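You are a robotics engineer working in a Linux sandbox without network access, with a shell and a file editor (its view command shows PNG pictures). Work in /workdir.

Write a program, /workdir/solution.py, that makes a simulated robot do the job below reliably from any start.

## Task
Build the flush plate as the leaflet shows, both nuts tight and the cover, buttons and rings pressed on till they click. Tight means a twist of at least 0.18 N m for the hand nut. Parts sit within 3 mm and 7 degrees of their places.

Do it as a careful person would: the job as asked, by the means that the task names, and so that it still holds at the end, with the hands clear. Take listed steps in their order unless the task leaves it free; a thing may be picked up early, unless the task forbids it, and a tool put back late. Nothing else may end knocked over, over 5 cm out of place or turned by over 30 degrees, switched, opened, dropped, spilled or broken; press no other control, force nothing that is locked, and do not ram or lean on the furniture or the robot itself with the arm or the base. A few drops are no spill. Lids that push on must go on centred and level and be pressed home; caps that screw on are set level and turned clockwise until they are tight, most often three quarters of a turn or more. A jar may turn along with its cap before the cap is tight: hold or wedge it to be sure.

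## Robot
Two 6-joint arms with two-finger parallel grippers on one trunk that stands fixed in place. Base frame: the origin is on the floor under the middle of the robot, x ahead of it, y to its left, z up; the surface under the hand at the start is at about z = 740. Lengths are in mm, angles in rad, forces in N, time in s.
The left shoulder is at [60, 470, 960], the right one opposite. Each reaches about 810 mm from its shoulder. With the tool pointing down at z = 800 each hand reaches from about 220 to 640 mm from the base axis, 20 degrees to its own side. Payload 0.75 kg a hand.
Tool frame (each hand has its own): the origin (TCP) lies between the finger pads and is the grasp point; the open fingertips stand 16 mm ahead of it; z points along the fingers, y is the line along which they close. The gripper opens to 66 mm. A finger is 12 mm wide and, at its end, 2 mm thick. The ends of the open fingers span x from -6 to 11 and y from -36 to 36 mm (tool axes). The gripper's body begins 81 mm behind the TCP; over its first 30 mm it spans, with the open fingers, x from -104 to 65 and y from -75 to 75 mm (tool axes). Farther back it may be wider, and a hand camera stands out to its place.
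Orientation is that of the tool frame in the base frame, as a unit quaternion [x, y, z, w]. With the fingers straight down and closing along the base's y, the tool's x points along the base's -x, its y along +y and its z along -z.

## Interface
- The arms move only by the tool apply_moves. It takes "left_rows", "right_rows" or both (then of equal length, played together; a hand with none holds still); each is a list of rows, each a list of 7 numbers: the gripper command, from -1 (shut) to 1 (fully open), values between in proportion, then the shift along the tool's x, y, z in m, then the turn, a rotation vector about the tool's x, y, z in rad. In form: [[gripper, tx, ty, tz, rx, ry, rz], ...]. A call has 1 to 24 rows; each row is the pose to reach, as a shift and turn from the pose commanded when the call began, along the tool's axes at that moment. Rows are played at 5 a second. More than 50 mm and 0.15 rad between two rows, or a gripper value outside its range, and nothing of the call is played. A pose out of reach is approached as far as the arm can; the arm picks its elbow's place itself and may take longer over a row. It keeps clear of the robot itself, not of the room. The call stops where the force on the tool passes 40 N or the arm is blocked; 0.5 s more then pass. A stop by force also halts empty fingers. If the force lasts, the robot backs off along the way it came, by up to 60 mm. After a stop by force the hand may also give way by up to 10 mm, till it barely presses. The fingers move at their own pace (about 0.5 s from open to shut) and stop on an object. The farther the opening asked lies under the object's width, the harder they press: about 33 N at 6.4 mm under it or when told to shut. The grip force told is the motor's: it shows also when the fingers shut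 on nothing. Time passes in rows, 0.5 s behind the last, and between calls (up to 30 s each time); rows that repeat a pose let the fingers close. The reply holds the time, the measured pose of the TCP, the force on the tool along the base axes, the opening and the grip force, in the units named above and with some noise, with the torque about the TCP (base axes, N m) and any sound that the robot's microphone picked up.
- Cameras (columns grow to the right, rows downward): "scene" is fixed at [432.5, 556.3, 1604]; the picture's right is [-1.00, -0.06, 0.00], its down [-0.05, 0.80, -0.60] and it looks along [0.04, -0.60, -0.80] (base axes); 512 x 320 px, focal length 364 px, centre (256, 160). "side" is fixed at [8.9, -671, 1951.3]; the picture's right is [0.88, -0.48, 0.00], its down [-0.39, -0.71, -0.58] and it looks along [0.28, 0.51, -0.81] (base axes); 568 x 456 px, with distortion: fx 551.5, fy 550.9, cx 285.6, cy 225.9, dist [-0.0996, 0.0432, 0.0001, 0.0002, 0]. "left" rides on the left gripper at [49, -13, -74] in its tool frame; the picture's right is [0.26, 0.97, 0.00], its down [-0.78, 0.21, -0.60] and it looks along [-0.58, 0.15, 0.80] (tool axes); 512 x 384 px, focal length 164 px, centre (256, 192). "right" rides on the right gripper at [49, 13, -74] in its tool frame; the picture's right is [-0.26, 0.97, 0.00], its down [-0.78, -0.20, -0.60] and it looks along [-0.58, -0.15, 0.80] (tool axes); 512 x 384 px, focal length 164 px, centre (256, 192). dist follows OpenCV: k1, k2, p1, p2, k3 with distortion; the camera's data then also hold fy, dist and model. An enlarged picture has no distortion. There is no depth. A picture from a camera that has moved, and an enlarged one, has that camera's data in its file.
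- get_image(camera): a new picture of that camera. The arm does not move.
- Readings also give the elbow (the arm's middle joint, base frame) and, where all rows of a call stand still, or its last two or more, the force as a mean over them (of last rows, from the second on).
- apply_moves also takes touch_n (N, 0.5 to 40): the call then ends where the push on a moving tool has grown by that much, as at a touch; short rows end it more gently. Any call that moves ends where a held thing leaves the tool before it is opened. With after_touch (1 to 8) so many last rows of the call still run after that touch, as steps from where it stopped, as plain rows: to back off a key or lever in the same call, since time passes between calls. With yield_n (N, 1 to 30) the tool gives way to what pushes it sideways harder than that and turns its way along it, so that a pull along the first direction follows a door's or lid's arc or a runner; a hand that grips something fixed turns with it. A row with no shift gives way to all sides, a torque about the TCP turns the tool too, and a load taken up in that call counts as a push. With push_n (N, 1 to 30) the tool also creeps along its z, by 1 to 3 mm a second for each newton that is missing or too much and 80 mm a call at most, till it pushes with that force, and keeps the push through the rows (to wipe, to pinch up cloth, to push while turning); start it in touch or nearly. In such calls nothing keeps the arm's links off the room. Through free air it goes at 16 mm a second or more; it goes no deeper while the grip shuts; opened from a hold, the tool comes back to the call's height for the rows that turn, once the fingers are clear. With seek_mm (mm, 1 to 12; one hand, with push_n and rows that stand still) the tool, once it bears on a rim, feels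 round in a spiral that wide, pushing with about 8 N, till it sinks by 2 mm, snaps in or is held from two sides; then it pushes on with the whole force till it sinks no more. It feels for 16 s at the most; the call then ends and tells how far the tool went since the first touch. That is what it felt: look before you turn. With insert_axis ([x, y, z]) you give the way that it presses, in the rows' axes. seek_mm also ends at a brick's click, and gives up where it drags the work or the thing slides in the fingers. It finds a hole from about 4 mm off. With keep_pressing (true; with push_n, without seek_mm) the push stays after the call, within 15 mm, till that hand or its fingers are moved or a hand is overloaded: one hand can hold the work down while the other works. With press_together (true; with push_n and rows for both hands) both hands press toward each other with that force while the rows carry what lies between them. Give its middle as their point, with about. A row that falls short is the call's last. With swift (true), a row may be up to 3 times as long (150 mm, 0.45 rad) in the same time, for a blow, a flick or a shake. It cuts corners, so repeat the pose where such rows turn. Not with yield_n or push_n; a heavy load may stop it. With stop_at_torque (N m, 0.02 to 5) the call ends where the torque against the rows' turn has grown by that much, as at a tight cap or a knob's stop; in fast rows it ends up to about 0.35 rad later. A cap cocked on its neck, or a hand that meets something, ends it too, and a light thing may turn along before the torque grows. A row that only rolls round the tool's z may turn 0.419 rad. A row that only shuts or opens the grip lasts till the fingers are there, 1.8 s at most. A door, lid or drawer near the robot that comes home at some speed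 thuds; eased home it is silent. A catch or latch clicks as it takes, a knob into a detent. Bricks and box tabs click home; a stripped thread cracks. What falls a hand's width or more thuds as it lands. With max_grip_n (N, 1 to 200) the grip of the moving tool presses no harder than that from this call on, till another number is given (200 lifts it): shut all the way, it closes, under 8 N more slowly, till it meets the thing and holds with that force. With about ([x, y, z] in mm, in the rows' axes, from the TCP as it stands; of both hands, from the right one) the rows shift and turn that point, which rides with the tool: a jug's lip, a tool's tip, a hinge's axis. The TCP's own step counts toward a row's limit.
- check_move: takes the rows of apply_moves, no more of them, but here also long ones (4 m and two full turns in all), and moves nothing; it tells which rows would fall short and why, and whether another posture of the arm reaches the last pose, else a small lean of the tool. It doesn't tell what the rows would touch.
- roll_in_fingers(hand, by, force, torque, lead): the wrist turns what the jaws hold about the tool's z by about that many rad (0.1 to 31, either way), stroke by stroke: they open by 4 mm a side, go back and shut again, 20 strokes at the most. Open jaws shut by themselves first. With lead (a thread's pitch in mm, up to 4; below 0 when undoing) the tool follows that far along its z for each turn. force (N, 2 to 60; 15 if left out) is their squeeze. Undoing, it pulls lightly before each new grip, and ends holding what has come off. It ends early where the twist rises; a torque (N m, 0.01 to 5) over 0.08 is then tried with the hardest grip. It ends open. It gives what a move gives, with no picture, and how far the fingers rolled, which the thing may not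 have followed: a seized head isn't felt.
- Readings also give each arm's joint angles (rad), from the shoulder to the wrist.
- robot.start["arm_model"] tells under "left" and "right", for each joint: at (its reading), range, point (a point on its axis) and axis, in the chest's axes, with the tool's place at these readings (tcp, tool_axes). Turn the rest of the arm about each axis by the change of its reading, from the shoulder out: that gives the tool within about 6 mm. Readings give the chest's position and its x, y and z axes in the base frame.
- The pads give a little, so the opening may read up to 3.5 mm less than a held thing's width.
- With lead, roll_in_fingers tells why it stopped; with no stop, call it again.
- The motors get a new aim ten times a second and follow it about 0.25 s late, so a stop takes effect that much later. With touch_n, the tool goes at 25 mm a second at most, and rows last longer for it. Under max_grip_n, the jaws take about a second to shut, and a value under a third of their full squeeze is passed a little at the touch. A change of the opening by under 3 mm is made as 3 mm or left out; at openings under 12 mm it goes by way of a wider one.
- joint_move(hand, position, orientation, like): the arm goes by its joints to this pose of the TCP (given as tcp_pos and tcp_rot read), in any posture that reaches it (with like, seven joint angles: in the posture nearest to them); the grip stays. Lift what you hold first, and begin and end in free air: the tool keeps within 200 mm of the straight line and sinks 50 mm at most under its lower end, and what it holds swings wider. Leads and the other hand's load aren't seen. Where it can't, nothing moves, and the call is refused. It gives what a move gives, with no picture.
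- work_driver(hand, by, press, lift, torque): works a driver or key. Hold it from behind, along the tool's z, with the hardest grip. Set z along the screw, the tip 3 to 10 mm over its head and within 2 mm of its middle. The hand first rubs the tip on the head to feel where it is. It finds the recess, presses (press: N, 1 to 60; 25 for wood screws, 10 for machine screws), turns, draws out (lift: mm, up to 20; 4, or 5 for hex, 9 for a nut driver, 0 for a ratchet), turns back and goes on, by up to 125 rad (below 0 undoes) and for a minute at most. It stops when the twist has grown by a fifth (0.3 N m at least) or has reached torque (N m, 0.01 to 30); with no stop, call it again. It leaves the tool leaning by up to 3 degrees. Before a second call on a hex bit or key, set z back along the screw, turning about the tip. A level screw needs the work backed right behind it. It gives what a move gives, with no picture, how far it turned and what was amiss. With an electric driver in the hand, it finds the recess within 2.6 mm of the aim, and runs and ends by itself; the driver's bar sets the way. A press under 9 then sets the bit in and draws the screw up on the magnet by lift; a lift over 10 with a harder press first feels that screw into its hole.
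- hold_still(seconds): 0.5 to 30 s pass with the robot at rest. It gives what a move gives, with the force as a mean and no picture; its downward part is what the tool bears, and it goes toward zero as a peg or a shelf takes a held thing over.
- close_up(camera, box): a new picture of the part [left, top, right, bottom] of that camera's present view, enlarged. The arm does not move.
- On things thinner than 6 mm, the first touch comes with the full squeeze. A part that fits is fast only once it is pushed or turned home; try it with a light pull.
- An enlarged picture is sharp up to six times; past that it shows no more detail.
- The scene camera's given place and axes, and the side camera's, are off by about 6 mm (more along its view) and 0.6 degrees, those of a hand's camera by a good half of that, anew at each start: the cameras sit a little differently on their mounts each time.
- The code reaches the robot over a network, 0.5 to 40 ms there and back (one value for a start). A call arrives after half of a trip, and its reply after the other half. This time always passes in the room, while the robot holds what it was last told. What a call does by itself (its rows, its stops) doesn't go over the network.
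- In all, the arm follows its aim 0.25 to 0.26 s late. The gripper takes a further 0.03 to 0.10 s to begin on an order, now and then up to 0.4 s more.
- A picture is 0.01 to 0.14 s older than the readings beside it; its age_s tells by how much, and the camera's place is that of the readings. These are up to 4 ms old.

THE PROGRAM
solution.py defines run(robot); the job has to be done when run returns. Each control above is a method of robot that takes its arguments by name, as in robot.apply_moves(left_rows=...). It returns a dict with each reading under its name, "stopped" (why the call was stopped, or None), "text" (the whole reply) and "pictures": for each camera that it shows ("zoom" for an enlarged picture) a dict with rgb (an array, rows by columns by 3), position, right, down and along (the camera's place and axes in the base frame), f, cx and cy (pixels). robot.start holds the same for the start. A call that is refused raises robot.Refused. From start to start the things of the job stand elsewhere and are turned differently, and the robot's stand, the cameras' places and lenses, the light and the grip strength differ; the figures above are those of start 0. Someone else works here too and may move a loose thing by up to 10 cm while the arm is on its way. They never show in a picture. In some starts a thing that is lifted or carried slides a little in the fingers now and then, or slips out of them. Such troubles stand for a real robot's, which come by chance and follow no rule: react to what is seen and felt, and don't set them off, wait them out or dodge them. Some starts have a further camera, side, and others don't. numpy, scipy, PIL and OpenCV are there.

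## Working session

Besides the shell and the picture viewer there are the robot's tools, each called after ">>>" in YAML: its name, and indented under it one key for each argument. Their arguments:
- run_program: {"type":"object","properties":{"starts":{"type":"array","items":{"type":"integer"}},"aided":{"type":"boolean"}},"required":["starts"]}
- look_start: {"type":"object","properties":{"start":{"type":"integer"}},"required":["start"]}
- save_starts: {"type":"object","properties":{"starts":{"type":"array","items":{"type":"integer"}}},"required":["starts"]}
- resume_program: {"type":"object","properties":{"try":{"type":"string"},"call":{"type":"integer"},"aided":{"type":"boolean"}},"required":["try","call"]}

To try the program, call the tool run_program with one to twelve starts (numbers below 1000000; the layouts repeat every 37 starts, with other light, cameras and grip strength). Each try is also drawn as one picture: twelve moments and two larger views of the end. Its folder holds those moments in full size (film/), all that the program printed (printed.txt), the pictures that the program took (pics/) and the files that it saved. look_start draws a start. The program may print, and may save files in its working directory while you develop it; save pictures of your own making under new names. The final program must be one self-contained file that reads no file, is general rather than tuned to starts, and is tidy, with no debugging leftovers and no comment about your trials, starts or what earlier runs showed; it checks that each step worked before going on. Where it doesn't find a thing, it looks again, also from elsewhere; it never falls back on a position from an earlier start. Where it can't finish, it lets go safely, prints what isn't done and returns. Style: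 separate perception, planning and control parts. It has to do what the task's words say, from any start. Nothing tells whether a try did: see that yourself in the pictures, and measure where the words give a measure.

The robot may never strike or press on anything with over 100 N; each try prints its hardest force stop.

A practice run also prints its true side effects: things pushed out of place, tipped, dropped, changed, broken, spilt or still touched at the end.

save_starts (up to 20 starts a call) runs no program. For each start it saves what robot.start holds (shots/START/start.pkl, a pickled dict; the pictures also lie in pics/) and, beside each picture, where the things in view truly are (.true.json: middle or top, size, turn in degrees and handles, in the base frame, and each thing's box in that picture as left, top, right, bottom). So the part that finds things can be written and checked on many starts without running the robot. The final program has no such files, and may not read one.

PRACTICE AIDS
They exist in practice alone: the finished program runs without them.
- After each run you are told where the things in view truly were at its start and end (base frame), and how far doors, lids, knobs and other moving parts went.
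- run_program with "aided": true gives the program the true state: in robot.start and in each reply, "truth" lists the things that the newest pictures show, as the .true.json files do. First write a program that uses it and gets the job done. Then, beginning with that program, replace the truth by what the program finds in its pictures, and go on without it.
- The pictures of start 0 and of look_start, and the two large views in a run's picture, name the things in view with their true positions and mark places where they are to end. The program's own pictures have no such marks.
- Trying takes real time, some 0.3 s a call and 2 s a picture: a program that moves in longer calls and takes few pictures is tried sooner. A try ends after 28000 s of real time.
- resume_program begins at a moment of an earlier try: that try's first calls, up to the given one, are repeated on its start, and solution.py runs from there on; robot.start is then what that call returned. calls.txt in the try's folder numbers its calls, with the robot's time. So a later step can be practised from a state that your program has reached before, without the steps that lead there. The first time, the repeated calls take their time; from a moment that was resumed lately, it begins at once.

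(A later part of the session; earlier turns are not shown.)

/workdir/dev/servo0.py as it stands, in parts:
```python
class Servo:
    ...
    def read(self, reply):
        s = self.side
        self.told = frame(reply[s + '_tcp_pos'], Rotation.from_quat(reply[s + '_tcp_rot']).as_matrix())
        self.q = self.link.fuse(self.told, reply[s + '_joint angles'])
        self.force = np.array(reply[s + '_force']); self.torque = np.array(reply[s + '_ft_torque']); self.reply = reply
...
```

```bash
cd /workdir && cat src/f_arm.py; cat dev/job.py dev/summ.py dev/harness.py dev/build.py dev/ed.py
```

```text
# ======================================================================================
# Control
# ======================================================================================

class Arm:
    """One arm with its hand and camera. Poses are true poses of the tool in the work frame."""

    SAG = np.array([0, 10, 0, 0, 0, 0]) / 1000  # how far a joint gives under the arm's weight
    PLAY = np.array([2.0, 15.5, 2.8, 2, 1.5, 2.5]) / 1000  # how far a joint's order leads before it moves
    STEP = np.array([0.5, 0.5, 0.8, 1.2, 1.2, 1.5]) / 1000  # the least turn that is worth an order
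    STIFFNESS = np.array([43, 265, 227, 78, 37, 10.4]) * 1000  # N mm per rad
    OPEN = 66.0

    def __init__(self, robot, side):
        self.robot, self.side, start = robot, side, robot.start
        model, chest = start['arm_model'][side], np.round(np.array(start['chest position']) / 5) * 5
        self.link = Linkage(model, chest)
        self.aim = self.link.forward(self.link.inverse(frame(model['tcp'] + chest, np.transpose(model['tool_axes']))))
        self.blank = Picture(start['pictures'][side])
        self.told_mount = inv(self.aim) @ self.blank.told
        self.clicked, self.wood = False, None
        self._read(start)
        self.order, self.slack, self.opening = self.q, self.SAG, self.OPEN
        self.calibration, self.load, self.hold, self.parked = None, None, None, False

    def _read(self, reply):
        side = self.side
        self.told = frame(reply[side + '_tcp_pos'], Rotation.from_quat(reply[side + '_tcp_rot']).as_matrix())
        self.q = self.link.fuse(self.told, reply[side + '_joint angles'])
        self.force, self.torque = np.array(reply[side + '_force']), np.array(reply[side + '_ft_torque'])
        self.gap, self.squeeze = reply[side + '_finger_gap'], reply[side + '_grip_force']
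        self.stopped = reply.get('stopped')
        self.clicked |= 'snap' in (reply.get('heard') or '')

    @property
    def pose(self):
        return self.calibration.tool(self.q)

    def send(self, orders, **options):
        """Plays joint orders, a row each or more. Tells whether they ran to their end."""
        poses, last = [], self.aim
        for order in orders:
            step = step_between(last, self.link.forward(np.clip(order, self.link.low + 0.01, self.link.high - 0.01)))
            count = int(max(norm(step[:3]) / 48, norm(step[3:]) / 0.145)) + 1
            poses += [nudged(last, step * (k + 1) / count) for k in range(count)]
            last = poses[-1]
        for first in range(0, len(poses), 24):
            steps = [inv(self.aim) @ pose for pose in poses[first:first + 24]]
            rows = [[float(v) for v in (2 * self.opening / self.OPEN - 1, *s[:3, 3] / 1000, *turn_of(s[:3, :3]))]
                    for s in steps]
            self._read(self.robot.apply_moves(**{self.side + '_rows': rows}, **options))
            self.aim, self.order = poses[first + len(rows) - 1], np.clip(orders[-1], self.link.low + 0.01, self.link.high - 0.01)
            if self.stopped:
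                self.aim, self.order, self.slack = self.told, self.q, self.SAG
                return False
        return True

    def follow(self, postures, rest=0, opening=None, afresh=True, push=0.0, **options):
        """Goes through joint postures, and takes up each joint's play where it turns round.

        With an opening, the fingers move first. With a push, they press down on what they hold.
        Unless it starts afresh, the orders keep what they lead the joints by."""
        start, orders = self.q, []
        if afresh:
            self.slack = np.clip(self.order - start + self.SAG, -self.PLAY, self.PLAY)
        if opening is not None:
            self.opening, orders = opening, [self.order]
        first = start - self.SAG + self.slack if afresh else self.order
        at, order, slack = start, first + self.lean(push, PINCH), self.slack
        for posture in postures:
            moves = np.abs(posture - at) > self.STEP
            taut = np.where(moves, np.sign(posture - at) * self.PLAY, slack)
            order = order + moves * (posture - at) + taut - slack
            at, slack = np.where(moves, posture, at), taut
            orders.append(order)
        if not self.send(orders + orders[-1:] * rest, **options):
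            return False
        felt = np.clip(self.slack + (self.order - first) - (self.q - start), -self.PLAY, self.PLAY)
        self.slack = np.where(np.abs(at - start) > 0.015, slack, felt)
        return True

    def postures(self, goals, pace):
        """Postures along straight lines through the goals, about `pace` mm apart."""
        last, postures = self.pose, []
        for goal in goals:
            step = step_between(last, goal)
            count = int(max(norm(step[:3]), 300 * norm(step[3:])) / pace) + 1
            postures += [self.calibration.joints(nudged(last, step * (k + 1) / count), 1) for k in range(count)]
            last = goal
        return postures

    def go(self, *goals, pace=28, **options):
        return self.follow(self.postures(goals, pace), **options)

    def set_gap(self, opening, **options):
        self.opening = float(np.clip(opening, 0, self.OPEN))
        self.send([self.order] * 3, **options)

    def miss(self, goal, point=np.zeros(3)):
        """How far a point of the tool is above its goal, and the step that it would still be off
        if the shoulder alone, the least precise joint, took it to that height."""
        pose = self.pose
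        at, error = put(pose, point), np.r_[put(goal, point) - put(pose, point), step_between(pose, goal)[3:]]
        arc = self.jacobian(at)[:, 1]
        return -error[2], error - arc * error[2] / arc[2]

    def jacobian(self, at):
        base = self.calibration.base
        true = self.q + self.calibration.values[4:10]
        return np.kron(np.eye(2), base[:3, :3]) @ self.link.jacobian(true, put(inv(base), at))

    def trim(self, goal, point, drop=0.0, gain=0.8, onward=0.0):
        """Corrects part of what the tool is off its goal, and lowers it along the shoulder's arc.
        The other joints also make up for a goal that sinks onward."""
        error, jacobian = self.miss(goal, point)[1], self.jacobian(put(self.pose, point))
        ahead = self.miss(raised(goal, -onward), point)[1] - error
        error[3:] -= np.clip(error[3:], (-0.008, -0.008, 0), (0.008, 0.008, 0))
        change = np.linalg.solve(jacobian, gain * error + ahead)
        change[1] -= drop / jacobian[2, 1]
        if drop >= 0 and -0.012 < change[1] < 0:
            change[1] = 0
        return self.follow([self.q + change / 2, self.q + change], afresh=False)

    def lean(self, force, point):
        """What the orders must lead by for a point of the tool to press down with a force."""
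        return -force * self.jacobian(put(self.pose, point))[2] / self.STIFFNESS

    def bear(self, postures, force, point, **options):
        """Goes through postures while a point of the tool presses down."""
        self.slack = self.PLAY * (0, 1, 0, 0, 0, 0)
        lead = self.slack - self.SAG + self.lean(1, point) * np.reshape(force, (-1, 1))
        return self.send(list(np.array(postures) + lead), **options)

    def rub(self, goal, point, width, force=3.0):
        """Slides a point of the tool in a spiral round its goal, under a light push."""
        jacobian = self.jacobian(put(goal, point))
        across = unit(jacobian[:3, 0])  # the waist is soft, so friction takes more of this way
        rows, offsets = 18, []
        for k in range(rows):
            radius = width * min(1, (k + 2) / (rows - 4))
            offsets.append(np.cross(across, Z) * radius * np.cos(k) + across * (radius + 2.5) * np.sin(k))
        middle = self.calibration.joints(goal)
        return self.bear([middle + np.linalg.solve(jacobian, np.r_[offset, 0, 0, 0])
                          for offset in [0 * Z, *offsets, 0 * Z, 0 * Z]], force, point)

    def snap(self, around=None):
        """A picture of the hand camera, or an enlarged one that holds the given points."""
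        if around is None:
            return self._placed(self.robot.get_image(camera=self.side)['pictures'][self.side])
        wide = self.blank
        wide.pose = self.calibration.camera(self.q)
        pixels = np.clip(wide.project(around)[0], 0, wide.size)
        half = wide.size / 2 * np.clip(((np.ptp(pixels, axis=0) + 12) / wide.size).max(), 1 / 6, 0.9)
        middle = np.clip((pixels.min(0) + pixels.max(0)) / 2, half, wide.size - half)
        return self._placed(self._enlarged(middle - half, middle + half))

    def mosaic(self):
        """The camera's whole view, put together from its enlarged quarters at one exposure."""
        whole, half = self.snap().rgb, self.blank.size // 2
        tiles = {(i, j): self._enlarged(half * (i, j), half * (i + 1, j + 1)) for i in (0, 1) for j in (0, 1)}
        for (i, j), tile in tiles.items():
            quarter = whole[j * half[1]:(j + 1) * half[1], i * half[0]:(i + 1) * half[0]]
            tiles[i, j] = dict(tile, rgb=tile['rgb'] * (quarter.mean((0, 1)) / tile['rgb'].mean((0, 1))))
        return self._placed(dict(tiles[0, 0], rgb=np.vstack([np.hstack([tiles[i, j]['rgb'] for i in (0, 1)])
                                                             for j in (0, 1)])))

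    def _enlarged(self, low, high):
        return self.robot.close_up(camera=self.side, box=[int(round(v)) for v in (*low, *high)])['pictures']['zoom']

    def _placed(self, data):
        picture = Picture(data)
        self.q = self.link.inverse(picture.told @ inv(self.told_mount))
        picture.pose = self.calibration.camera(self.q)
        return picture
"""dev wrappers: prints, pictures, truth"""
from harness import *
import functools,traceback
B=Builder
NOW={'show':True}
def say(s,*a): print('[%d]'%s.robot.n,*a)
def tell(s,p,at=None):
    if not hasattr(s.robot,'last_truth') or getattr(s,'o',None) is None: return
    c=[t for t in s.robot.last_truth if t['name']==TRUTH.get(p.name,p.name)]; at=p.seat[:3,3] if at is None else at
    if c:
        t=min(c,key=lambda t:norm(t['centre']-s.o-at)); print('     truth',p.name,t['centre']-s.o,'yaw',t['yaw'],'tilt',t['tilt'],np.array(t['foot_top_z'])-749)
def show(s,a,pic,tag,extra=()):
    if not NOW['show']: return
    im=draw(pic,s.scene.things()+s.scene.hand(a)+list(extra),scale=1.5 if pic.size[0]<700 else 1,spacing=6,im=None if pic.size[0]>=700 else None) if 0 else draw(pic,s.scene.things()+s.scene.hand(a)+list(extra),scale=2 if pic.size[0]<700 else 1,spacing=6)
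    cv2.imwrite('v%04d_%s.jpg'%(s.robot.n,tag),im[...,::-1])
def wrapm(cls,name):
    def deco(f):
        orig=getattr(cls,name)
        setattr(cls,name,lambda s,*a,**k:f(orig,s,*a,**k))
    return deco
@wrapm(Arm,'_read')
def _(o,s,r):
    o(s,r)
    if r.get('stopped'): print('   STOP',r['stopped'],'F',s.force,'T',s.torque)
    if r.get('heard'): print('   HEARD',repr(r['heard']))
@wrapm(Scene,'locate')
def _(o,s,a,pics,close=False):
    m=o(s,a,pics,close); NOW['pics']=pics
    if m.share<.5 or norm(m.step[:3])>3 or close: print('      locate',a.side,m.step*MR,'share %.2f n %d'%(m.share,m.count))
    return m
@wrapm(Scene,'match_part')
def _(o,s,pics,p,*r,**k):
    m=o(s,pics,p,*r,**k); NOW['m']=m; return m
@wrapm(Scene,'match_load')
def _(o,s,*r,**k):
    m=o(s,*r,**k); NOW['m']=m; return m
@wrapm(Scene,'search')
def _(o,s,pics,kind,toppled=False,*r,**k):
    t=time.process_time(); f=o(s,pics,kind,toppled,*r,**k)
    print('    search',[n for n,v in KINDS.items() if v is kind][0],'toppled' if toppled else '','%.1fs'%(time.process_time()-t),' | '.join('%.2f %s t%.0f'%(e,np.round(p[:3,3]).astype(int),np.degrees(tilt_of(p))) for e,p in f[:3])); return f
@wrapm(Part,'lose')
def _(o,s,*r): print('   LOSE',s.name); o(s,*r)
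@wrapm(B,'see_part')
def _(o,s,a,p,*r,**k):
    try: return o(s,a,p,*r,**k)
    finally:
        m=NOW['m']; say(s,'  part',p.name,m.step*MR,'share %.2f n %d'%(m.share,m.count),None if p.pose is None else p.pose[:3,3]); show(s,a,NOW['pics'][1],'part')
        if p.pose is not None: tell(s,p,p.pose[:3,3])
@wrapm(B,'see_load')
def _(o,s,a,*r,**k):
    o(s,a,*r,**k); m=NOW['m']; A=np.kron(np.eye(2),a.pose[:3,:3]); P=a.pose@a.hold
    say(s,'  held',A.T@m.step*MR,'share %.2f n %d'%(m.share,m.count),'at',P[:3,3],'axis',P[:2,2]*1e3,'gap',a.gap); show(s,a,NOW['pics'][1],'held')
@wrapm(B,'line_up')
def _(o,s,a,g,pt,*r,**k):
    n=s.robot.n; o(s,a,g,pt,*r,**k); h,e=a.miss(g,pt); say(s,'    up %d h %.1f'%(s.robot.n-n,h),e*MR)
@wrapm(B,'lower')
def _(o,s,a,g,pt,*r,**k):
    n=s.robot.n; h=o(s,a,g,pt,*r,**k); say(s,'    low %d h %.1f'%(s.robot.n-n,h),a.miss(raised(g,h),pt)[1]*MR,'Fz',a.force[2]); return h
@wrapm(Arm,'rub')
def _(o,s,g,pt,w,*r,**k):
    x=o(s,g,pt,w,*r,**k); print('        rub',w,'h %.1f'%s.miss(g,pt)[0],'Fz',s.force[2]); return x
@wrapm(B,'take')
def _(o,s,p,m):
    say(s,'TAKE',p.name,m.arm.side,'tilt',round(np.degrees(m.grip.tilt)),'w',m.grip.width,'cost %.1f'%m.cost,'from',p.pose[:3,3],'to',m.place[:3,3]); o(s,p,m)
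@wrapm(B,'stroke')
def _(o,s,a,tools,back):
    r=o(s,a,tools,back); c=[c for c in s.robot.calls[-4:] if 'stop_at_torque' in c[1]][-1][2]
    say(s,'    stroke %.2f'%r[0],r[1],'gap',c[a.side+'_finger_gap'],'Tz',c[a.side+'_ft_torque'][2],'Fz',c[a.side+'_force'][2],'back',a.miss(back[0],PINCH)[0].round(1)); return r
@wrapm(B,'tighten')
def _(o,s,n):
    dump(s,'tighten '+n.name); say(s,'TIGHTEN',n.name)
    if NOW.get('skip'): return
    o(s,n)
@wrapm(B,'press')
def _(o,s,p): say(s,'PRESS',p.name); o(s,p)
@wrapm(B,'survey')
def _(o,s,*a):
    say(s,'SURVEY',*a); pics=o(s,*a)
    if pics and NOW['show']: sheet([draw(p,s.scene.things(),scale=1,spacing=8) for p in pics],'v%04d_survey.jpg'%s.robot.n,cols=3,w=640,h=480)
    return pics
@wrapm(B,'look_closer')
def _(o,s,*a):
    say(s,'CLOSER',*a); pics=o(s,*a)
    if NOW['show']: sheet([draw(p,s.scene.things(),scale=1,spacing=8) for p in pics],'v%04d_closer.jpg'%s.robot.n,cols=3,w=512,h=384)
    return pics
@wrapm(B,'fit')
def _(o,s,p):
    if p.seated: return
    if NOW.get('until')==p.name: raise KeyboardInterrupt
    dump(s,'fit '+p.name); say(s,'FIT',p.name,'cpu %.0f'%time.process_time(),time.strftime('%H:%M:%S'),'clock',s.robot.calls[-1][2].get('clock')); o(s,p)
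def byname(s): return {p.name:p for p in s.scene.parts}
def go(robot,run=None,ck=None,first=None,**opt):
    NOW.update(opt); out=sys.stdout; sys.stdout=open('o.txt','w',buffering=1)
    if run:
        s=restore(robot,run,ck); s.get_bearings=lambda:None; B.get_bearings=lambda s:None; del s.get_bearings
    else:
        s=B(Log(robot)); s.o=origin(robot.start['truth']) if robot.start.get('truth') else None
    try:
        if first: first(s)
        s.build()
    except KeyboardInterrupt: pass
    except Exception: traceback.print_exc(file=sys.stdout); traceback.print_exc(file=out)
    s.robot.save(); sys.stdout.flush(); sys.stdout=out
    print(''.join(l[:90].strip()+'; ' for l in open('o.txt') if any(k in l for k in ('Not done','is built'))),'calls',s.robot.n,'MB',__import__('resource').getrusage(0).ru_maxrss//1024)
def from_truth(s,T,parts):
    T=list(T)
    for p in parts:
        c=[t for t in T if t['name']==TRUTH.get(p.name,p.name)]
        if p.pose is not None: c.sort(key=lambda t:norm(t['centre'][:2]-s.o[:2]-p.pose[:2,3]))
        if not c: print('no truth for',p.name); continue
        t=c[0]; T.remove(t)
        p.pose=level(t['centre'][0]-s.o[0],t['centre'][1]-s.o[1],t['foot_top_z'][0]-749,0 if p.kind.round else np.radians(t['yaw']+90))
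"""summary of dev runs: python dev/summ.py 036"""
import sys,glob,re
for d in sorted(glob.glob('/workdir/runs/%s*'%sys.argv[1])):
    try: L=open(d+'/o.txt').read().split('\n')
    except Exception: continue
    out=[]; last=None; nuts=[]; rubs=0; cur=None; strokes=0
    for l in L:
        m=re.match(r'\s+truth (far|near) hand nut .*yaw (\S+) tilt (\S+) \[\s*(\S+)',l)
        if m:
            last=(float(m[2]),m[4])
            if cur is not None: cur[1]=last
        if 'TIGHTEN' in l: cur=[last,last,0,[]]; nuts.append(cur)
        if 'FIT' in l: cur=None
        if cur and 'stroke' in l:
            cur[2]+=1
            if 'True' in l: cur[3].append(l.split()[2]+'/'+l.split('Tz')[1].split()[0])
        rubs+='rub' in l
    takes=[re.match(r'.*TAKE (.*) (left|right) tilt (\S+).*cost (\S+)',l) for l in L if 'TAKE' in l]
    print(d.split('/')[-1],'built' if any('is built' in l for l in L) else 'FAILED','takes',len(takes),'maxcost',max([float(t[4]) for t in takes] or [0]),'rubs',rubs,
      'nuts',['%.0fdeg z%s n%d %s'%((a[0]-b[0])%360,b[1],n,' '.join(t)) for a,b,n,t in nuts if a],'cpu',[l.split('cpu')[1].split()[0] for l in L if 'cpu' in l][-1:])
    for l in L:
        if any(k in l for k in ('Trying','Not done','While','Error')) or ('HEARD' in l and "'snap'" not in l) or ('STOP' in l and 'torque grew' not in l and 'left the tool' not in l): print('     ',l[:130])
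"""dev harness: logging, checkpoints, resume"""
import sys,pickle,os,time,io,json,glob
sys.path.insert(0,'/workdir/dev')
import built
from built import *
from sheet import sheet
np.set_printoptions(precision=2,suppress=True,linewidth=200)
MR=np.array([1,1,1,1e3,1e3,1e3])
KINDS={n:v for n,v in vars(built).items() if isinstance(v,Kind)}
class Log:
    def __init__(s,robot,first=0):
        s._r=robot; s.start=robot.start; s.Refused=robot.Refused; s.calls=[('start',{},robot.start,None)]; s.first=first; s.tag=None; s.truth={}; s._t(robot.start)
    def _t(s,r):
        if r.get('truth'): s.last_truth=r['truth']
    @property
    def n(s): return s.first+len(s.calls)-1
    def __getattr__(s,k):
        f=getattr(s._r,k)
        def g(**kw):
            r=f(**kw); s._t(r); c=dict(r)
            if c.get('pictures'):
                c['pictures']={n:dict(p,rgb=cv2.imencode('.jpg',p['rgb'],[1,97])[1]) for n,p in c['pictures'].items()}
            s.calls.append((k,kw,c,s.tag)); return r
        return g
    def save(s): pickle.dump((s.first,s.calls),open('log.pkl','wb'))
def load_log(run):
    first,calls=pickle.load(open(glob.glob('/workdir/runs/%s*/log.pkl'%run)[0],'rb'))
    for c in calls[1:]:
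        for p in (c[2].get('pictures') or {}).values(): p['rgb']=cv2.imdecode(p['rgb'],1)
    return first,calls
def dump(job,name):
    ids={id(v):('kind',n) for n,v in KINDS.items()}; ids.update({id(v.shape):('shape',n) for n,v in KINDS.items()}); ids[id(job.robot)]=('robot','')
    class P(pickle.Pickler):
        def persistent_id(s,o): return ids.get(id(o))
    P(open('ck_%04d_%s.pkl'%(job.robot.n,name.replace(' ','_')),'wb')).dump(job)
def restore(robot,run,name):
    f=sorted(glob.glob('/workdir/runs/%s*/ck_*%s*.pkl'%(run,name)))[-1]; R=Log(robot,int(f.split('ck_')[1][:4])) if robot else None
    class U(pickle.Unpickler):
        def persistent_load(s,i): return R if i[0]=='robot' else KINDS[i[1]] if i[0]=='kind' else KINDS[i[1]].shape
    return U(open(f,'rb')).load()
def draw(pic,bodies,screens=(),scale=2,spacing=4,im=None,col=(0,255,0)):
    if im is None: im=cv2.resize(pic.rgb.clip(0,255).astype(np.uint8),None,fx=scale,fy=scale,interpolation=cv2.INTER_CUBIC)
    o=Outline(pic,bodies,screens,spacing)
    for p,w in zip(o.pixels,o.weights):
        cv2.circle(im,tuple(int(round(x*16)) for x in ((p+.5)*scale-.5)),int(7*scale),col if w>.9 else (255,0,255),-1,cv2.LINE_AA,4)
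    return im
def shot(n):
    s=pickle.load(open('/workdir/shots/%d/start.pkl'%n,'rb')); T=list({(t['name'],tuple(t['centre'])):t for f in glob.glob('/workdir/shots/%d/pics/*.true.json'%n) for t in json.load(open(f))['things']}.values())
    return s,T
def origin(T):
    for name,d in (('back plate',(0,0)),('flush plate board',(30,-10))):
        for t in T:
            if t['name']==name: return np.array([t['centre'][0]-d[0],t['centre'][1]-d[1],749.])
TRUTH={'far hand nut':'hand nut','near hand nut':'hand nut','spring on the red rod':'return spring','spring on the blue rod':'return spring'}
"""concatenate src into dev/built.py ; with argument 'final' also into solution.py"""
import glob,sys
s=''.join(open(f).read() for f in sorted(glob.glob('/workdir/src/*.py')))
open('/workdir/dev/built.py','w').write(s)
if 'final' in sys.argv: open('/workdir/solution.py','w').write(s)
def sub(p,a,b):
    p='/workdir/'+p; s=open(p).read(); assert s.count(a)==1,(p,a,s.count(a)); open(p,'w').write(s.replace(a,b))
```

```bash
cd /workdir; for r in 038_start4 038_start15; do echo == $r; awk '/FIT spring on the red/,/FIT cover/' runs/$r/o.txt | cut -c1-170; done
```

```text
== 038_start4
[403] FIT spring on the red rod cpu 58 03:46:31 clock None
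[403] TAKE spring on the red rod left tilt 10 w 18 cost 0.1 from [-156.91  190.24   -0.19] to [ 0. 42. 20.]
[406]   part spring on the red rod [-0.18  0.36 -0.56 -0.1  -0.05 -0.  ] share 0.68 n 214 [-157.09  190.59   -0.75]
     truth spring on the red rod [-154.  187.    7.] yaw -89.0 tilt 0 [ 0. 14.]
[410]     up 3 h 7.3 [-0.66 -0.77  0.   -8.65 -7.17 -0.39]
[415]     low 5 h 0.2 [-1.2   0.69  0.   -5.66  0.81  2.89] Fz 4.1
[419]   held [ -2.43   0.24   2.93  -1.51 -68.38   0.33] share 0.70 n 205 at [-151.83  185.62   28.15] axis [-85.72  47.44] gap 17.6
[422]   held [-0.01  0.03  0.17 -5.58  3.66  0.59] share 0.73 n 208 at [-1.6  44.76 71.31] axis [ 2.62 -5.5 ] gap 17.6
[424]     up 1 h 4.9 [ 1.37 -0.61  0.   -6.52 -6.91 -0.19]
      locate left [-0.62  0.83 -1.35  1.83  3.14 -0.76] share 0.61 n 1808
[427]   held [ -0.22  -0.05   0.16  -1.93 -14.85   0.33] share 0.73 n 206 at [ 0.35 42.16 46.51] axis [-9.76  5.73] gap 17.6
[432]     up 5 h 1.8 [-0.19  0.98  0.    2.    2.74 -0.27]
[434]     low 2 h 19.0 [ 0.46 -0.03  0.    6.24  3.92  0.27] Fz 5.6
        rub 1.5 h -2.3 Fz 2.1
[436]     low 1 h 16.7 [ 1.34  0.08  0.    3.3  -2.28 -9.56] Fz 6.2
        rub 2.2 h -5.9 Fz 1.4
[439]     low 2 h 10.9 [-1.26  1.13  0.    0.03 -2.66 -1.49] Fz 7.4
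        rub 3.0 h -11.5 Fz -1.9
[440]     low 0 h -0.6 [  6.23  -3.71   0.   -15.96 -20.53 -24.04] Fz -1.9
[445]   part spring on the red rod [-2.87  1.16 -5.02 -8.59 -9.69  0.  ] share 0.52 n 82 [-2.8  43.1  12.99]
     truth spring on the red rod [-28.  70.  15.] yaw -129.0 tilt 180 [ 8. 22.]
[445] FIT spring on the blue rod cpu 61 03:47:03 clock None
[445] TAKE spring on the blue rod left tilt 25 w 18 cost 0.8 from [-34.02 186.01  -0.05] to [  0. -42.  20.]
[448]   part spring on the blue rod [-0.28  0.47  0.01 -0.21 -0.   -0.  ] share 0.64 n 210 [-34.3  186.47  -0.04]
     truth spring on the blue rod [-31. 183.   7.] yaw 142.0 tilt 0 [ 0. 14.]
[451]     up 2 h 5.8 [  1.25   0.12   0.     1.96 -10.02   2.72]
[455]     low 4 h -0.0 [-1.07  0.69  0.    6.71 -5.09 -0.31] Fz 4.0
[459]   held [ -2.66   0.12   1.26  -3.73 -70.32   1.62] share 0.63 n 191 at [-28.04 184.58  32.32] axis [-59.44  67.65] gap 17.6
[462]   held [-0.74  0.06  0.38  2.26  1.51 -0.94] share 0.68 n 191 at [ -1.96 -40.01  69.08] axis [12.46 -6.92] gap 17.6
[464]     up 1 h 6.5 [  1.3   -0.95   0.   -11.28  -9.91   1.13]
      locate left [-0.19  0.08 -0.59  0.73  0.48 -0.  ] share 0.69 n 2065
[467]   held [  0.82  -0.15  -0.65   3.81 -52.5   -0.89] share 0.68 n 193 at [ -0.35 -41.14  48.55] axis [-33.76  33.19] gap 17.6
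[472]     up 5 h 4.4 [-0.35  0.98  0.   13.06 10.64  0.14]
[475]     low 3 h 23.1 [-0.19  0.15  0.    7.41  6.14  0.74] Fz 7.3
        rub 1.5 h -11.5 Fz -0.7
[481]     low 5 h 0.3 [ 0.48 -0.06  0.   -7.41 -5.74  3.82] Fz 4.0
[486]   part spring on the blue rod [  0.71   0.27  -0.21 -26.58 -81.24  -0.  ] share 0.75 n 159 [  1.28 -41.91  17.81]
     truth spring on the blue rod [  3. -44.  25.] yaw 175.0 tilt 0 [18. 32.]
[486] FIT cover plate cpu 64 03:47:28 clock None
== 038_start15
[403] FIT spring on the red rod cpu 54 03:46:20 clock None
[403] TAKE spring on the red rod left tilt 15 w 18 cost 0.2 from [ -9.61 184.92  -0.32] to [ 0. 42. 20.]
[406]   part spring on the red rod [ 0.16  0.12 -0.4   0.29 -0.12  0.  ] share 0.79 n 212 [ -9.45 185.05  -0.72]
     truth spring on the red rod [ -7. 183.   7.] yaw -165.0 tilt 0 [ 0. 14.]
[411]     up 4 h 5.4 [-1.17 -0.43  0.   -2.12 -7.24 -3.38]
[414]     low 3 h 0.1 [  1.84  -0.49   0.   -10.4  -18.78  -4.56] Fz 4.4
[418]   held [ -1.04   0.04   1.99  -3.33 -83.55   0.59] share 0.76 n 198 at [ -8.31 183.2   28.05] axis [-86.32  50.59] gap 17.5
[421]   held [-0.21  0.02  0.43  2.46 -3.2  -0.43] share 0.68 n 197 at [-2.64 44.02 69.39] axis [7.52 0.66] gap 17.5
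[424]     up 2 h 5.4 [-0.22 -0.36  0.   -6.44 -6.47 -5.06]
      locate left [ 0.05 -0.25  0.18 -0.52  1.14  1.16] share 0.69 n 1766
[427]   held [-0.25  0.12  0.21 -0.47 -9.11 -0.06] share 0.68 n 200 at [ 2.36 42.27 46.98] axis [-8.76  4.57] gap 17.5
[429]     up 2 h 4.3 [-0.43  0.3   0.    0.62  3.95 -6.29]
[431]     low 2 h 20.3 [1.2  0.69 0.   0.03 5.27 7.78] Fz 5.4
        rub 1.5 h -2.4 Fz 2.3
[433]     low 1 h 17.4 [ 2.33 -0.27  0.   -3.29 -5.84 -4.5 ] Fz 6.1
        rub 2.2 h -4.2 Fz 1.2
[436]     low 2 h 12.3 [ 0.58  1.99  0.    0.95 -1.87 -2.03] Fz 8.2
        rub 3.0 h -5.1 Fz 0.4
[439]     low 2 h 7.5 [ 0.73  1.06  0.   -1.79 -5.85  0.32] Fz 8.0
[444]   part spring on the red rod [ -2.76   1.97  -2.39  42.33 -19.54   0.  ] share 0.49 n 100 [-2.62 44.27 15.62]
     truth spring on the red rod [-5. 52. 27.] yaw -130.0 tilt 90 [14. 39.]
[444] FIT spring on the blue rod cpu 57 03:46:50 clock None
[444] TAKE spring on the blue rod left tilt 25 w 18 cost 0.8 from [ 42.87 274.54  -0.28] to [  0. -42.  20.]
[447]   part spring on the blue rod [-0.74  0.32 -0.05 -0.16 -0.16 -0.  ] share 0.70 n 209 [ 42.13 274.86  -0.33]
     truth spring on the blue rod [ 45. 272.   7.] yaw 114.0 tilt 0 [ 0. 14.]
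[451]     up 3 h 2.5 [-0.67  0.75  0.    8.45 -4.64  0.3 ]
[454]     low 3 h -0.4 [  1.13  -0.97   0.     4.95 -10.1    1.41] Fz 8.8
[458]   held [  0.47  -0.19  -2.23  -1.76 -60.56   0.79] share 0.85 n 197 at [ 38.11 278.95  29.52] axis [-59.4   25.96] gap 17.8
[461]   held [ 0.1  -0.02 -0.17 -0.78  0.6   0.29] share 0.77 n 197 at [ -0.18 -37.62  71.81] axis [ 5.55 -7.09] gap 17.8
[463]     up 1 h 7.2 [ 0.6  -0.65  0.   -6.75 -5.38  7.53]
      locate left [-0.24  0.59 -0.22  0.95  1.61  0.53] share 0.55 n 1859
[466]   held [-0.25  0.03  0.38  0.82  2.21 -0.31] share 0.79 n 197 at [  1.49 -42.25  47.18] axis [ 1.53 -0.4 ] gap 17.8
[471]     up 5 h -2.3 [-0.18  0.05  0.   -5.3  -4.4  -1.08]
[474]     low 3 h 0.7 [  1.09  -0.     0.   -12.28  -8.61   4.62] Fz 7.1
[479]   part spring on the blue rod [  -0.47    0.44    0.56  -66.89 -101.36   -0.  ] share 0.84 n 161 [  0.24 -42.03  18.62]
     truth spring on the blue rod [  2. -43.  25.] yaw 86.0 tilt 0 [18. 32.]
[479] FIT cover plate cpu 60 03:47:10 clock None
```

```bash
cd /workdir && cat > dev/t16.py <<'E'
import glob,re,collections
S=collections.defaultdict(list)
for d in sorted(glob.glob('/workdir/runs/03[5-8]*')):
    try: L=open(d+'/o.txt').read().split('\n')
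    except Exception: continue
    last=None; held=False; rubs=0
    for l in L:
        if 'TAKE' in l: held=False; rubs=0; last=None
        if ' held ' in l: held=True
        if 'rub' in l: rubs+=1
        if held and (' low ' in l): last=l.split(' h ')[1].split()[0]
        if held and '  part ' in l:
            name=l.split('part ')[1].split('[')[0].strip(); pos=l.split('[')[-1].strip(' ]').split()
            if len(pos)==3: S[name].append('%s%s(%.1f,%.1f,%.1f)'%(last,'r'*rubs,*map(float,pos)))
            held=False
for k,v in S.items(): print(k,' '.join(v))
E
python dev/t16.py
```

```text
cross brace 1.1r(0.6,0.5,7.5) 0.2(-0.1,0.4,7.6) 0.4(0.7,0.8,7.5) 0.2(-119.9,-10.6,-0.5) -0.3(0.2,0.1,7.5) 0.1(0.4,0.5,7.4) 0.6(0.1,0.5,7.5) 0.3(0.5,-0.5,7.6) 0.3(-120.3,89.0,-0.2) 0.3(0.0,-0.4,7.7) -0.8(0.5,0.7,7.5) -1.3(-0.4,0.0,7.5) 0.5(1.2,-0.2,7.5) 0.2(0.9,0.1,7.4) 1.2(-120.4,198.4,-0.2) 1.2(0.1,0.1,7.6) -0.6(0.4,1.1,7.5) 0.6(-0.2,0.3,7.7) -0.5(-119.5,-11.1,-0.9) 0.5(0.9,0.2,7.4)
far hand nut -0.1r(42.0,-0.5,24.2) 0.4(41.9,-0.3,24.3) -0.1(41.5,-0.3,24.9) -0.2(42.1,-0.0,24.0) 0.9(41.8,-0.1,24.5) 0.4(42.1,-0.0,24.4) 0.6(42.2,0.0,23.9) 0.4(41.9,0.1,24.6) 0.2r(41.8,-0.3,24.6) 1.1(42.1,-0.0,24.3) 1.1(41.6,0.1,24.6) 0.3(42.0,-0.0,24.1) 0.6(42.3,-0.3,24.4) 0.7(41.9,-0.4,24.4) 1.3(41.9,-0.1,24.6) 0.5(42.4,0.2,24.1)
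near hand nut 0.0r(-41.9,0.4,24.4) 0.4r(-42.3,-0.2,24.4) 1.1(-42.2,-0.6,24.6) 0.8(-42.7,-0.1,24.6) 0.7(-42.3,-0.3,24.8) 0.3(-42.8,0.1,24.3) -0.9r(-42.9,0.9,24.3) 0.7(-42.2,-0.1,24.2) -0.0(-42.3,-0.2,24.5) -0.1(-42.5,0.3,24.5) 0.1(-42.2,-0.2,24.3) -0.1(-42.8,-0.0,24.1) -0.3(-42.6,-0.2,24.5) -0.4(-124.3,239.5,0.1) 0.5(-42.4,0.2,24.4) 1.0(-42.3,-0.2,24.9) -0.6r(-42.8,-0.1,24.6)
red push rod 0.7(-0.3,42.5,8.6) 0.3(-1.0,41.8,8.4) 0.5(-0.7,41.8,9.6) 0.6(-0.5,41.9,8.6) 0.8(-0.8,42.2,8.7) 0.6(-1.0,42.4,8.6) -0.8(-0.3,42.0,8.5) 1.1r(-0.6,42.3,8.5) 1.3r(-0.7,42.5,8.6) 0.9(-0.7,42.2,8.6) 0.2(-0.5,42.5,8.2) -0.1(-0.7,42.1,8.4) 0.0(-0.8,41.9,8.5) 0.6r(-0.3,42.2,9.1) 0.6(-0.2,42.2,9.1) 0.7(-0.7,42.3,8.6)
blue push rod -0.2(-0.3,-42.2,9.0) -0.3(-0.7,-41.6,8.5) -0.8(-0.9,-41.3,8.7) 0.2(-122.4,68.5,-0.6) 0.5(-0.5,-42.1,8.5) 0.9(-0.8,-41.7,9.1) 1.1(-0.5,-41.4,8.2) -0.9(0.1,-41.9,8.2) 1.6(-117.0,61.8,1.1) 0.5(-0.8,-42.1,9.1) 1.2r(-0.6,-41.6,8.8) -0.2(-0.6,-41.7,8.4) 0.8r(-0.6,-41.6,8.2) -0.0(-1.0,-42.1,8.8) 1.1(-1.0,-42.7,9.2) 0.5(0.0,-42.2,8.8) 0.8r(-0.4,-41.5,8.5) 1.1(-121.8,71.4,-0.3) 0.1r(-0.8,-41.9,8.6)
spring on the red rod -0.7(1.4,40.8,18.2) -1.1(-0.3,41.9,17.6) 0.9(0.5,42.5,19.2) 0.8r(-0.6,41.2,18.5) 11.5rrr(2.1,42.8,17.7) -0.3(-0.8,42.9,18.9) -1.2(-0.0,41.3,17.1) 1.1(0.1,42.9,19.8) 1.1(-0.1,41.8,18.3) -0.3(0.3,41.5,17.5) 7.5rrr(-2.6,44.3,15.6) -0.5(-1.3,42.4,18.6) 0.3(1.0,41.0,18.8) 19.7rrr(-0.5,42.3,18.9) -0.6rrr(-2.8,43.1,13.0) -0.0(-0.3,42.2,18.6)
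spring on the blue rod 1.0r(0.9,-42.5,17.7) -0.7(0.0,-41.6,18.4) -1.0(-0.7,-41.7,19.1) -3.0(-121.8,71.5,-6.3) 1.1rr(-1.9,-41.0,19.0) -0.3r(0.1,-42.4,17.7) -2.5rr(-0.4,-40.7,17.1) 0.4(-118.3,86.2,-0.2) 0.2r(0.5,-41.7,19.0) -1.2r(1.1,-42.3,17.2) 1.3(-0.1,-42.5,18.7) 0.7(0.2,-42.0,18.6) -0.5rr(0.6,-42.0,18.6) -0.4(-120.1,89.0,-0.2) 1.2r(-0.5,-42.0,19.3) 0.3rrr(0.9,-42.3,18.8) 0.3r(1.3,-41.9,17.8) 0.9(-121.6,72.7,-0.7) -0.5r(1.8,-40.8,18.1)
cover plate 0.4(-0.5,-0.0,10.6) 0.5(-0.0,-0.1,10.1) 0.5(-0.4,-0.5,10.4) 1.3(-0.2,-0.2,10.3) 1.1rrr(0.5,-0.2,9.4) -0.1r(-0.6,-0.5,10.8) 1.3(-0.6,-0.2,10.4) 0.9(-0.8,-0.1,10.9) 1.2r(-0.1,0.2,10.4) 1.7rrr(0.4,0.5,9.8) 0.9(-0.9,-0.4,10.8) 1.3r(-0.2,0.2,10.6) 1.0(0.1,-0.7,9.4) 1.2(-1.0,-0.7,10.9) 0.3(0.7,-0.1,10.0)
large flush button -0.6(0.4,42.9,33.1) -0.9(0.8,41.5,33.0) 1.3r(-0.5,42.1,33.2) 0.9(-0.4,41.8,33.0) -0.4(-0.3,41.9,33.1) 1.0(-0.5,42.0,33.3) 1.1(-0.1,42.0,33.0) -0.4(0.6,41.6,33.1) 1.0(-2.4,39.2,26.1) -2.3rr(-0.3,42.3,32.9) 1.1r(-0.1,41.8,33.3) -1.8(-0.1,41.5,33.1) 0.7r(0.0,42.4,33.3) -0.2(-0.1,43.0,33.1)
small flush button -0.0(-0.1,-41.7,32.9) 0.3(0.2,-42.2,33.1) -0.6(0.6,-42.2,33.4) 0.5(0.3,-42.0,32.7) 0.6(-0.1,-41.9,32.9) 0.5r(-0.6,-41.4,33.2) 1.1r(0.2,-41.9,32.9) 0.4(0.5,-42.2,32.8) 0.4(-0.3,-42.1,33.0) 0.7r(-0.6,-41.8,33.0) 0.9r(-0.1,-42.1,33.0) 0.7(0.5,-42.0,33.0) 0.2r(0.1,-41.9,33.1)
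large trim ring -1.3(0.1,41.7,42.4) -0.9r(0.0,41.7,42.6) -1.0r(0.3,42.0,42.4) 0.7(0.1,42.1,42.0) 0.1(-0.1,41.8,42.1) -0.8(2.2,42.4,44.1) -1.1r(-0.3,42.7,42.2) -1.5(-0.1,41.9,41.8) 0.8(0.2,41.6,42.5) -0.1(0.2,41.7,42.1) 0.8(-2.0,43.2,44.0) 0.5(0.1,42.2,42.1) -0.0(-1.8,42.7,44.3)
small trim ring 0.1(0.4,-41.9,41.9) -0.7(0.3,-41.6,41.9) -0.8(0.2,-42.1,41.5) 1.2(0.3,-41.4,41.5) 0.6(0.8,-41.6,41.5) -0.2(0.3,-41.7,41.3) 0.9(0.6,-41.6,41.8) 0.3(0.8,-41.3,41.5) 1.2(0.0,-41.5,41.7) -0.4(0.1,-42.1,41.8) -1.2(0.4,-41.8,41.3) 0.1(0.8,-41.1,42.4) 0.4(0.5,-41.8,41.6)
```

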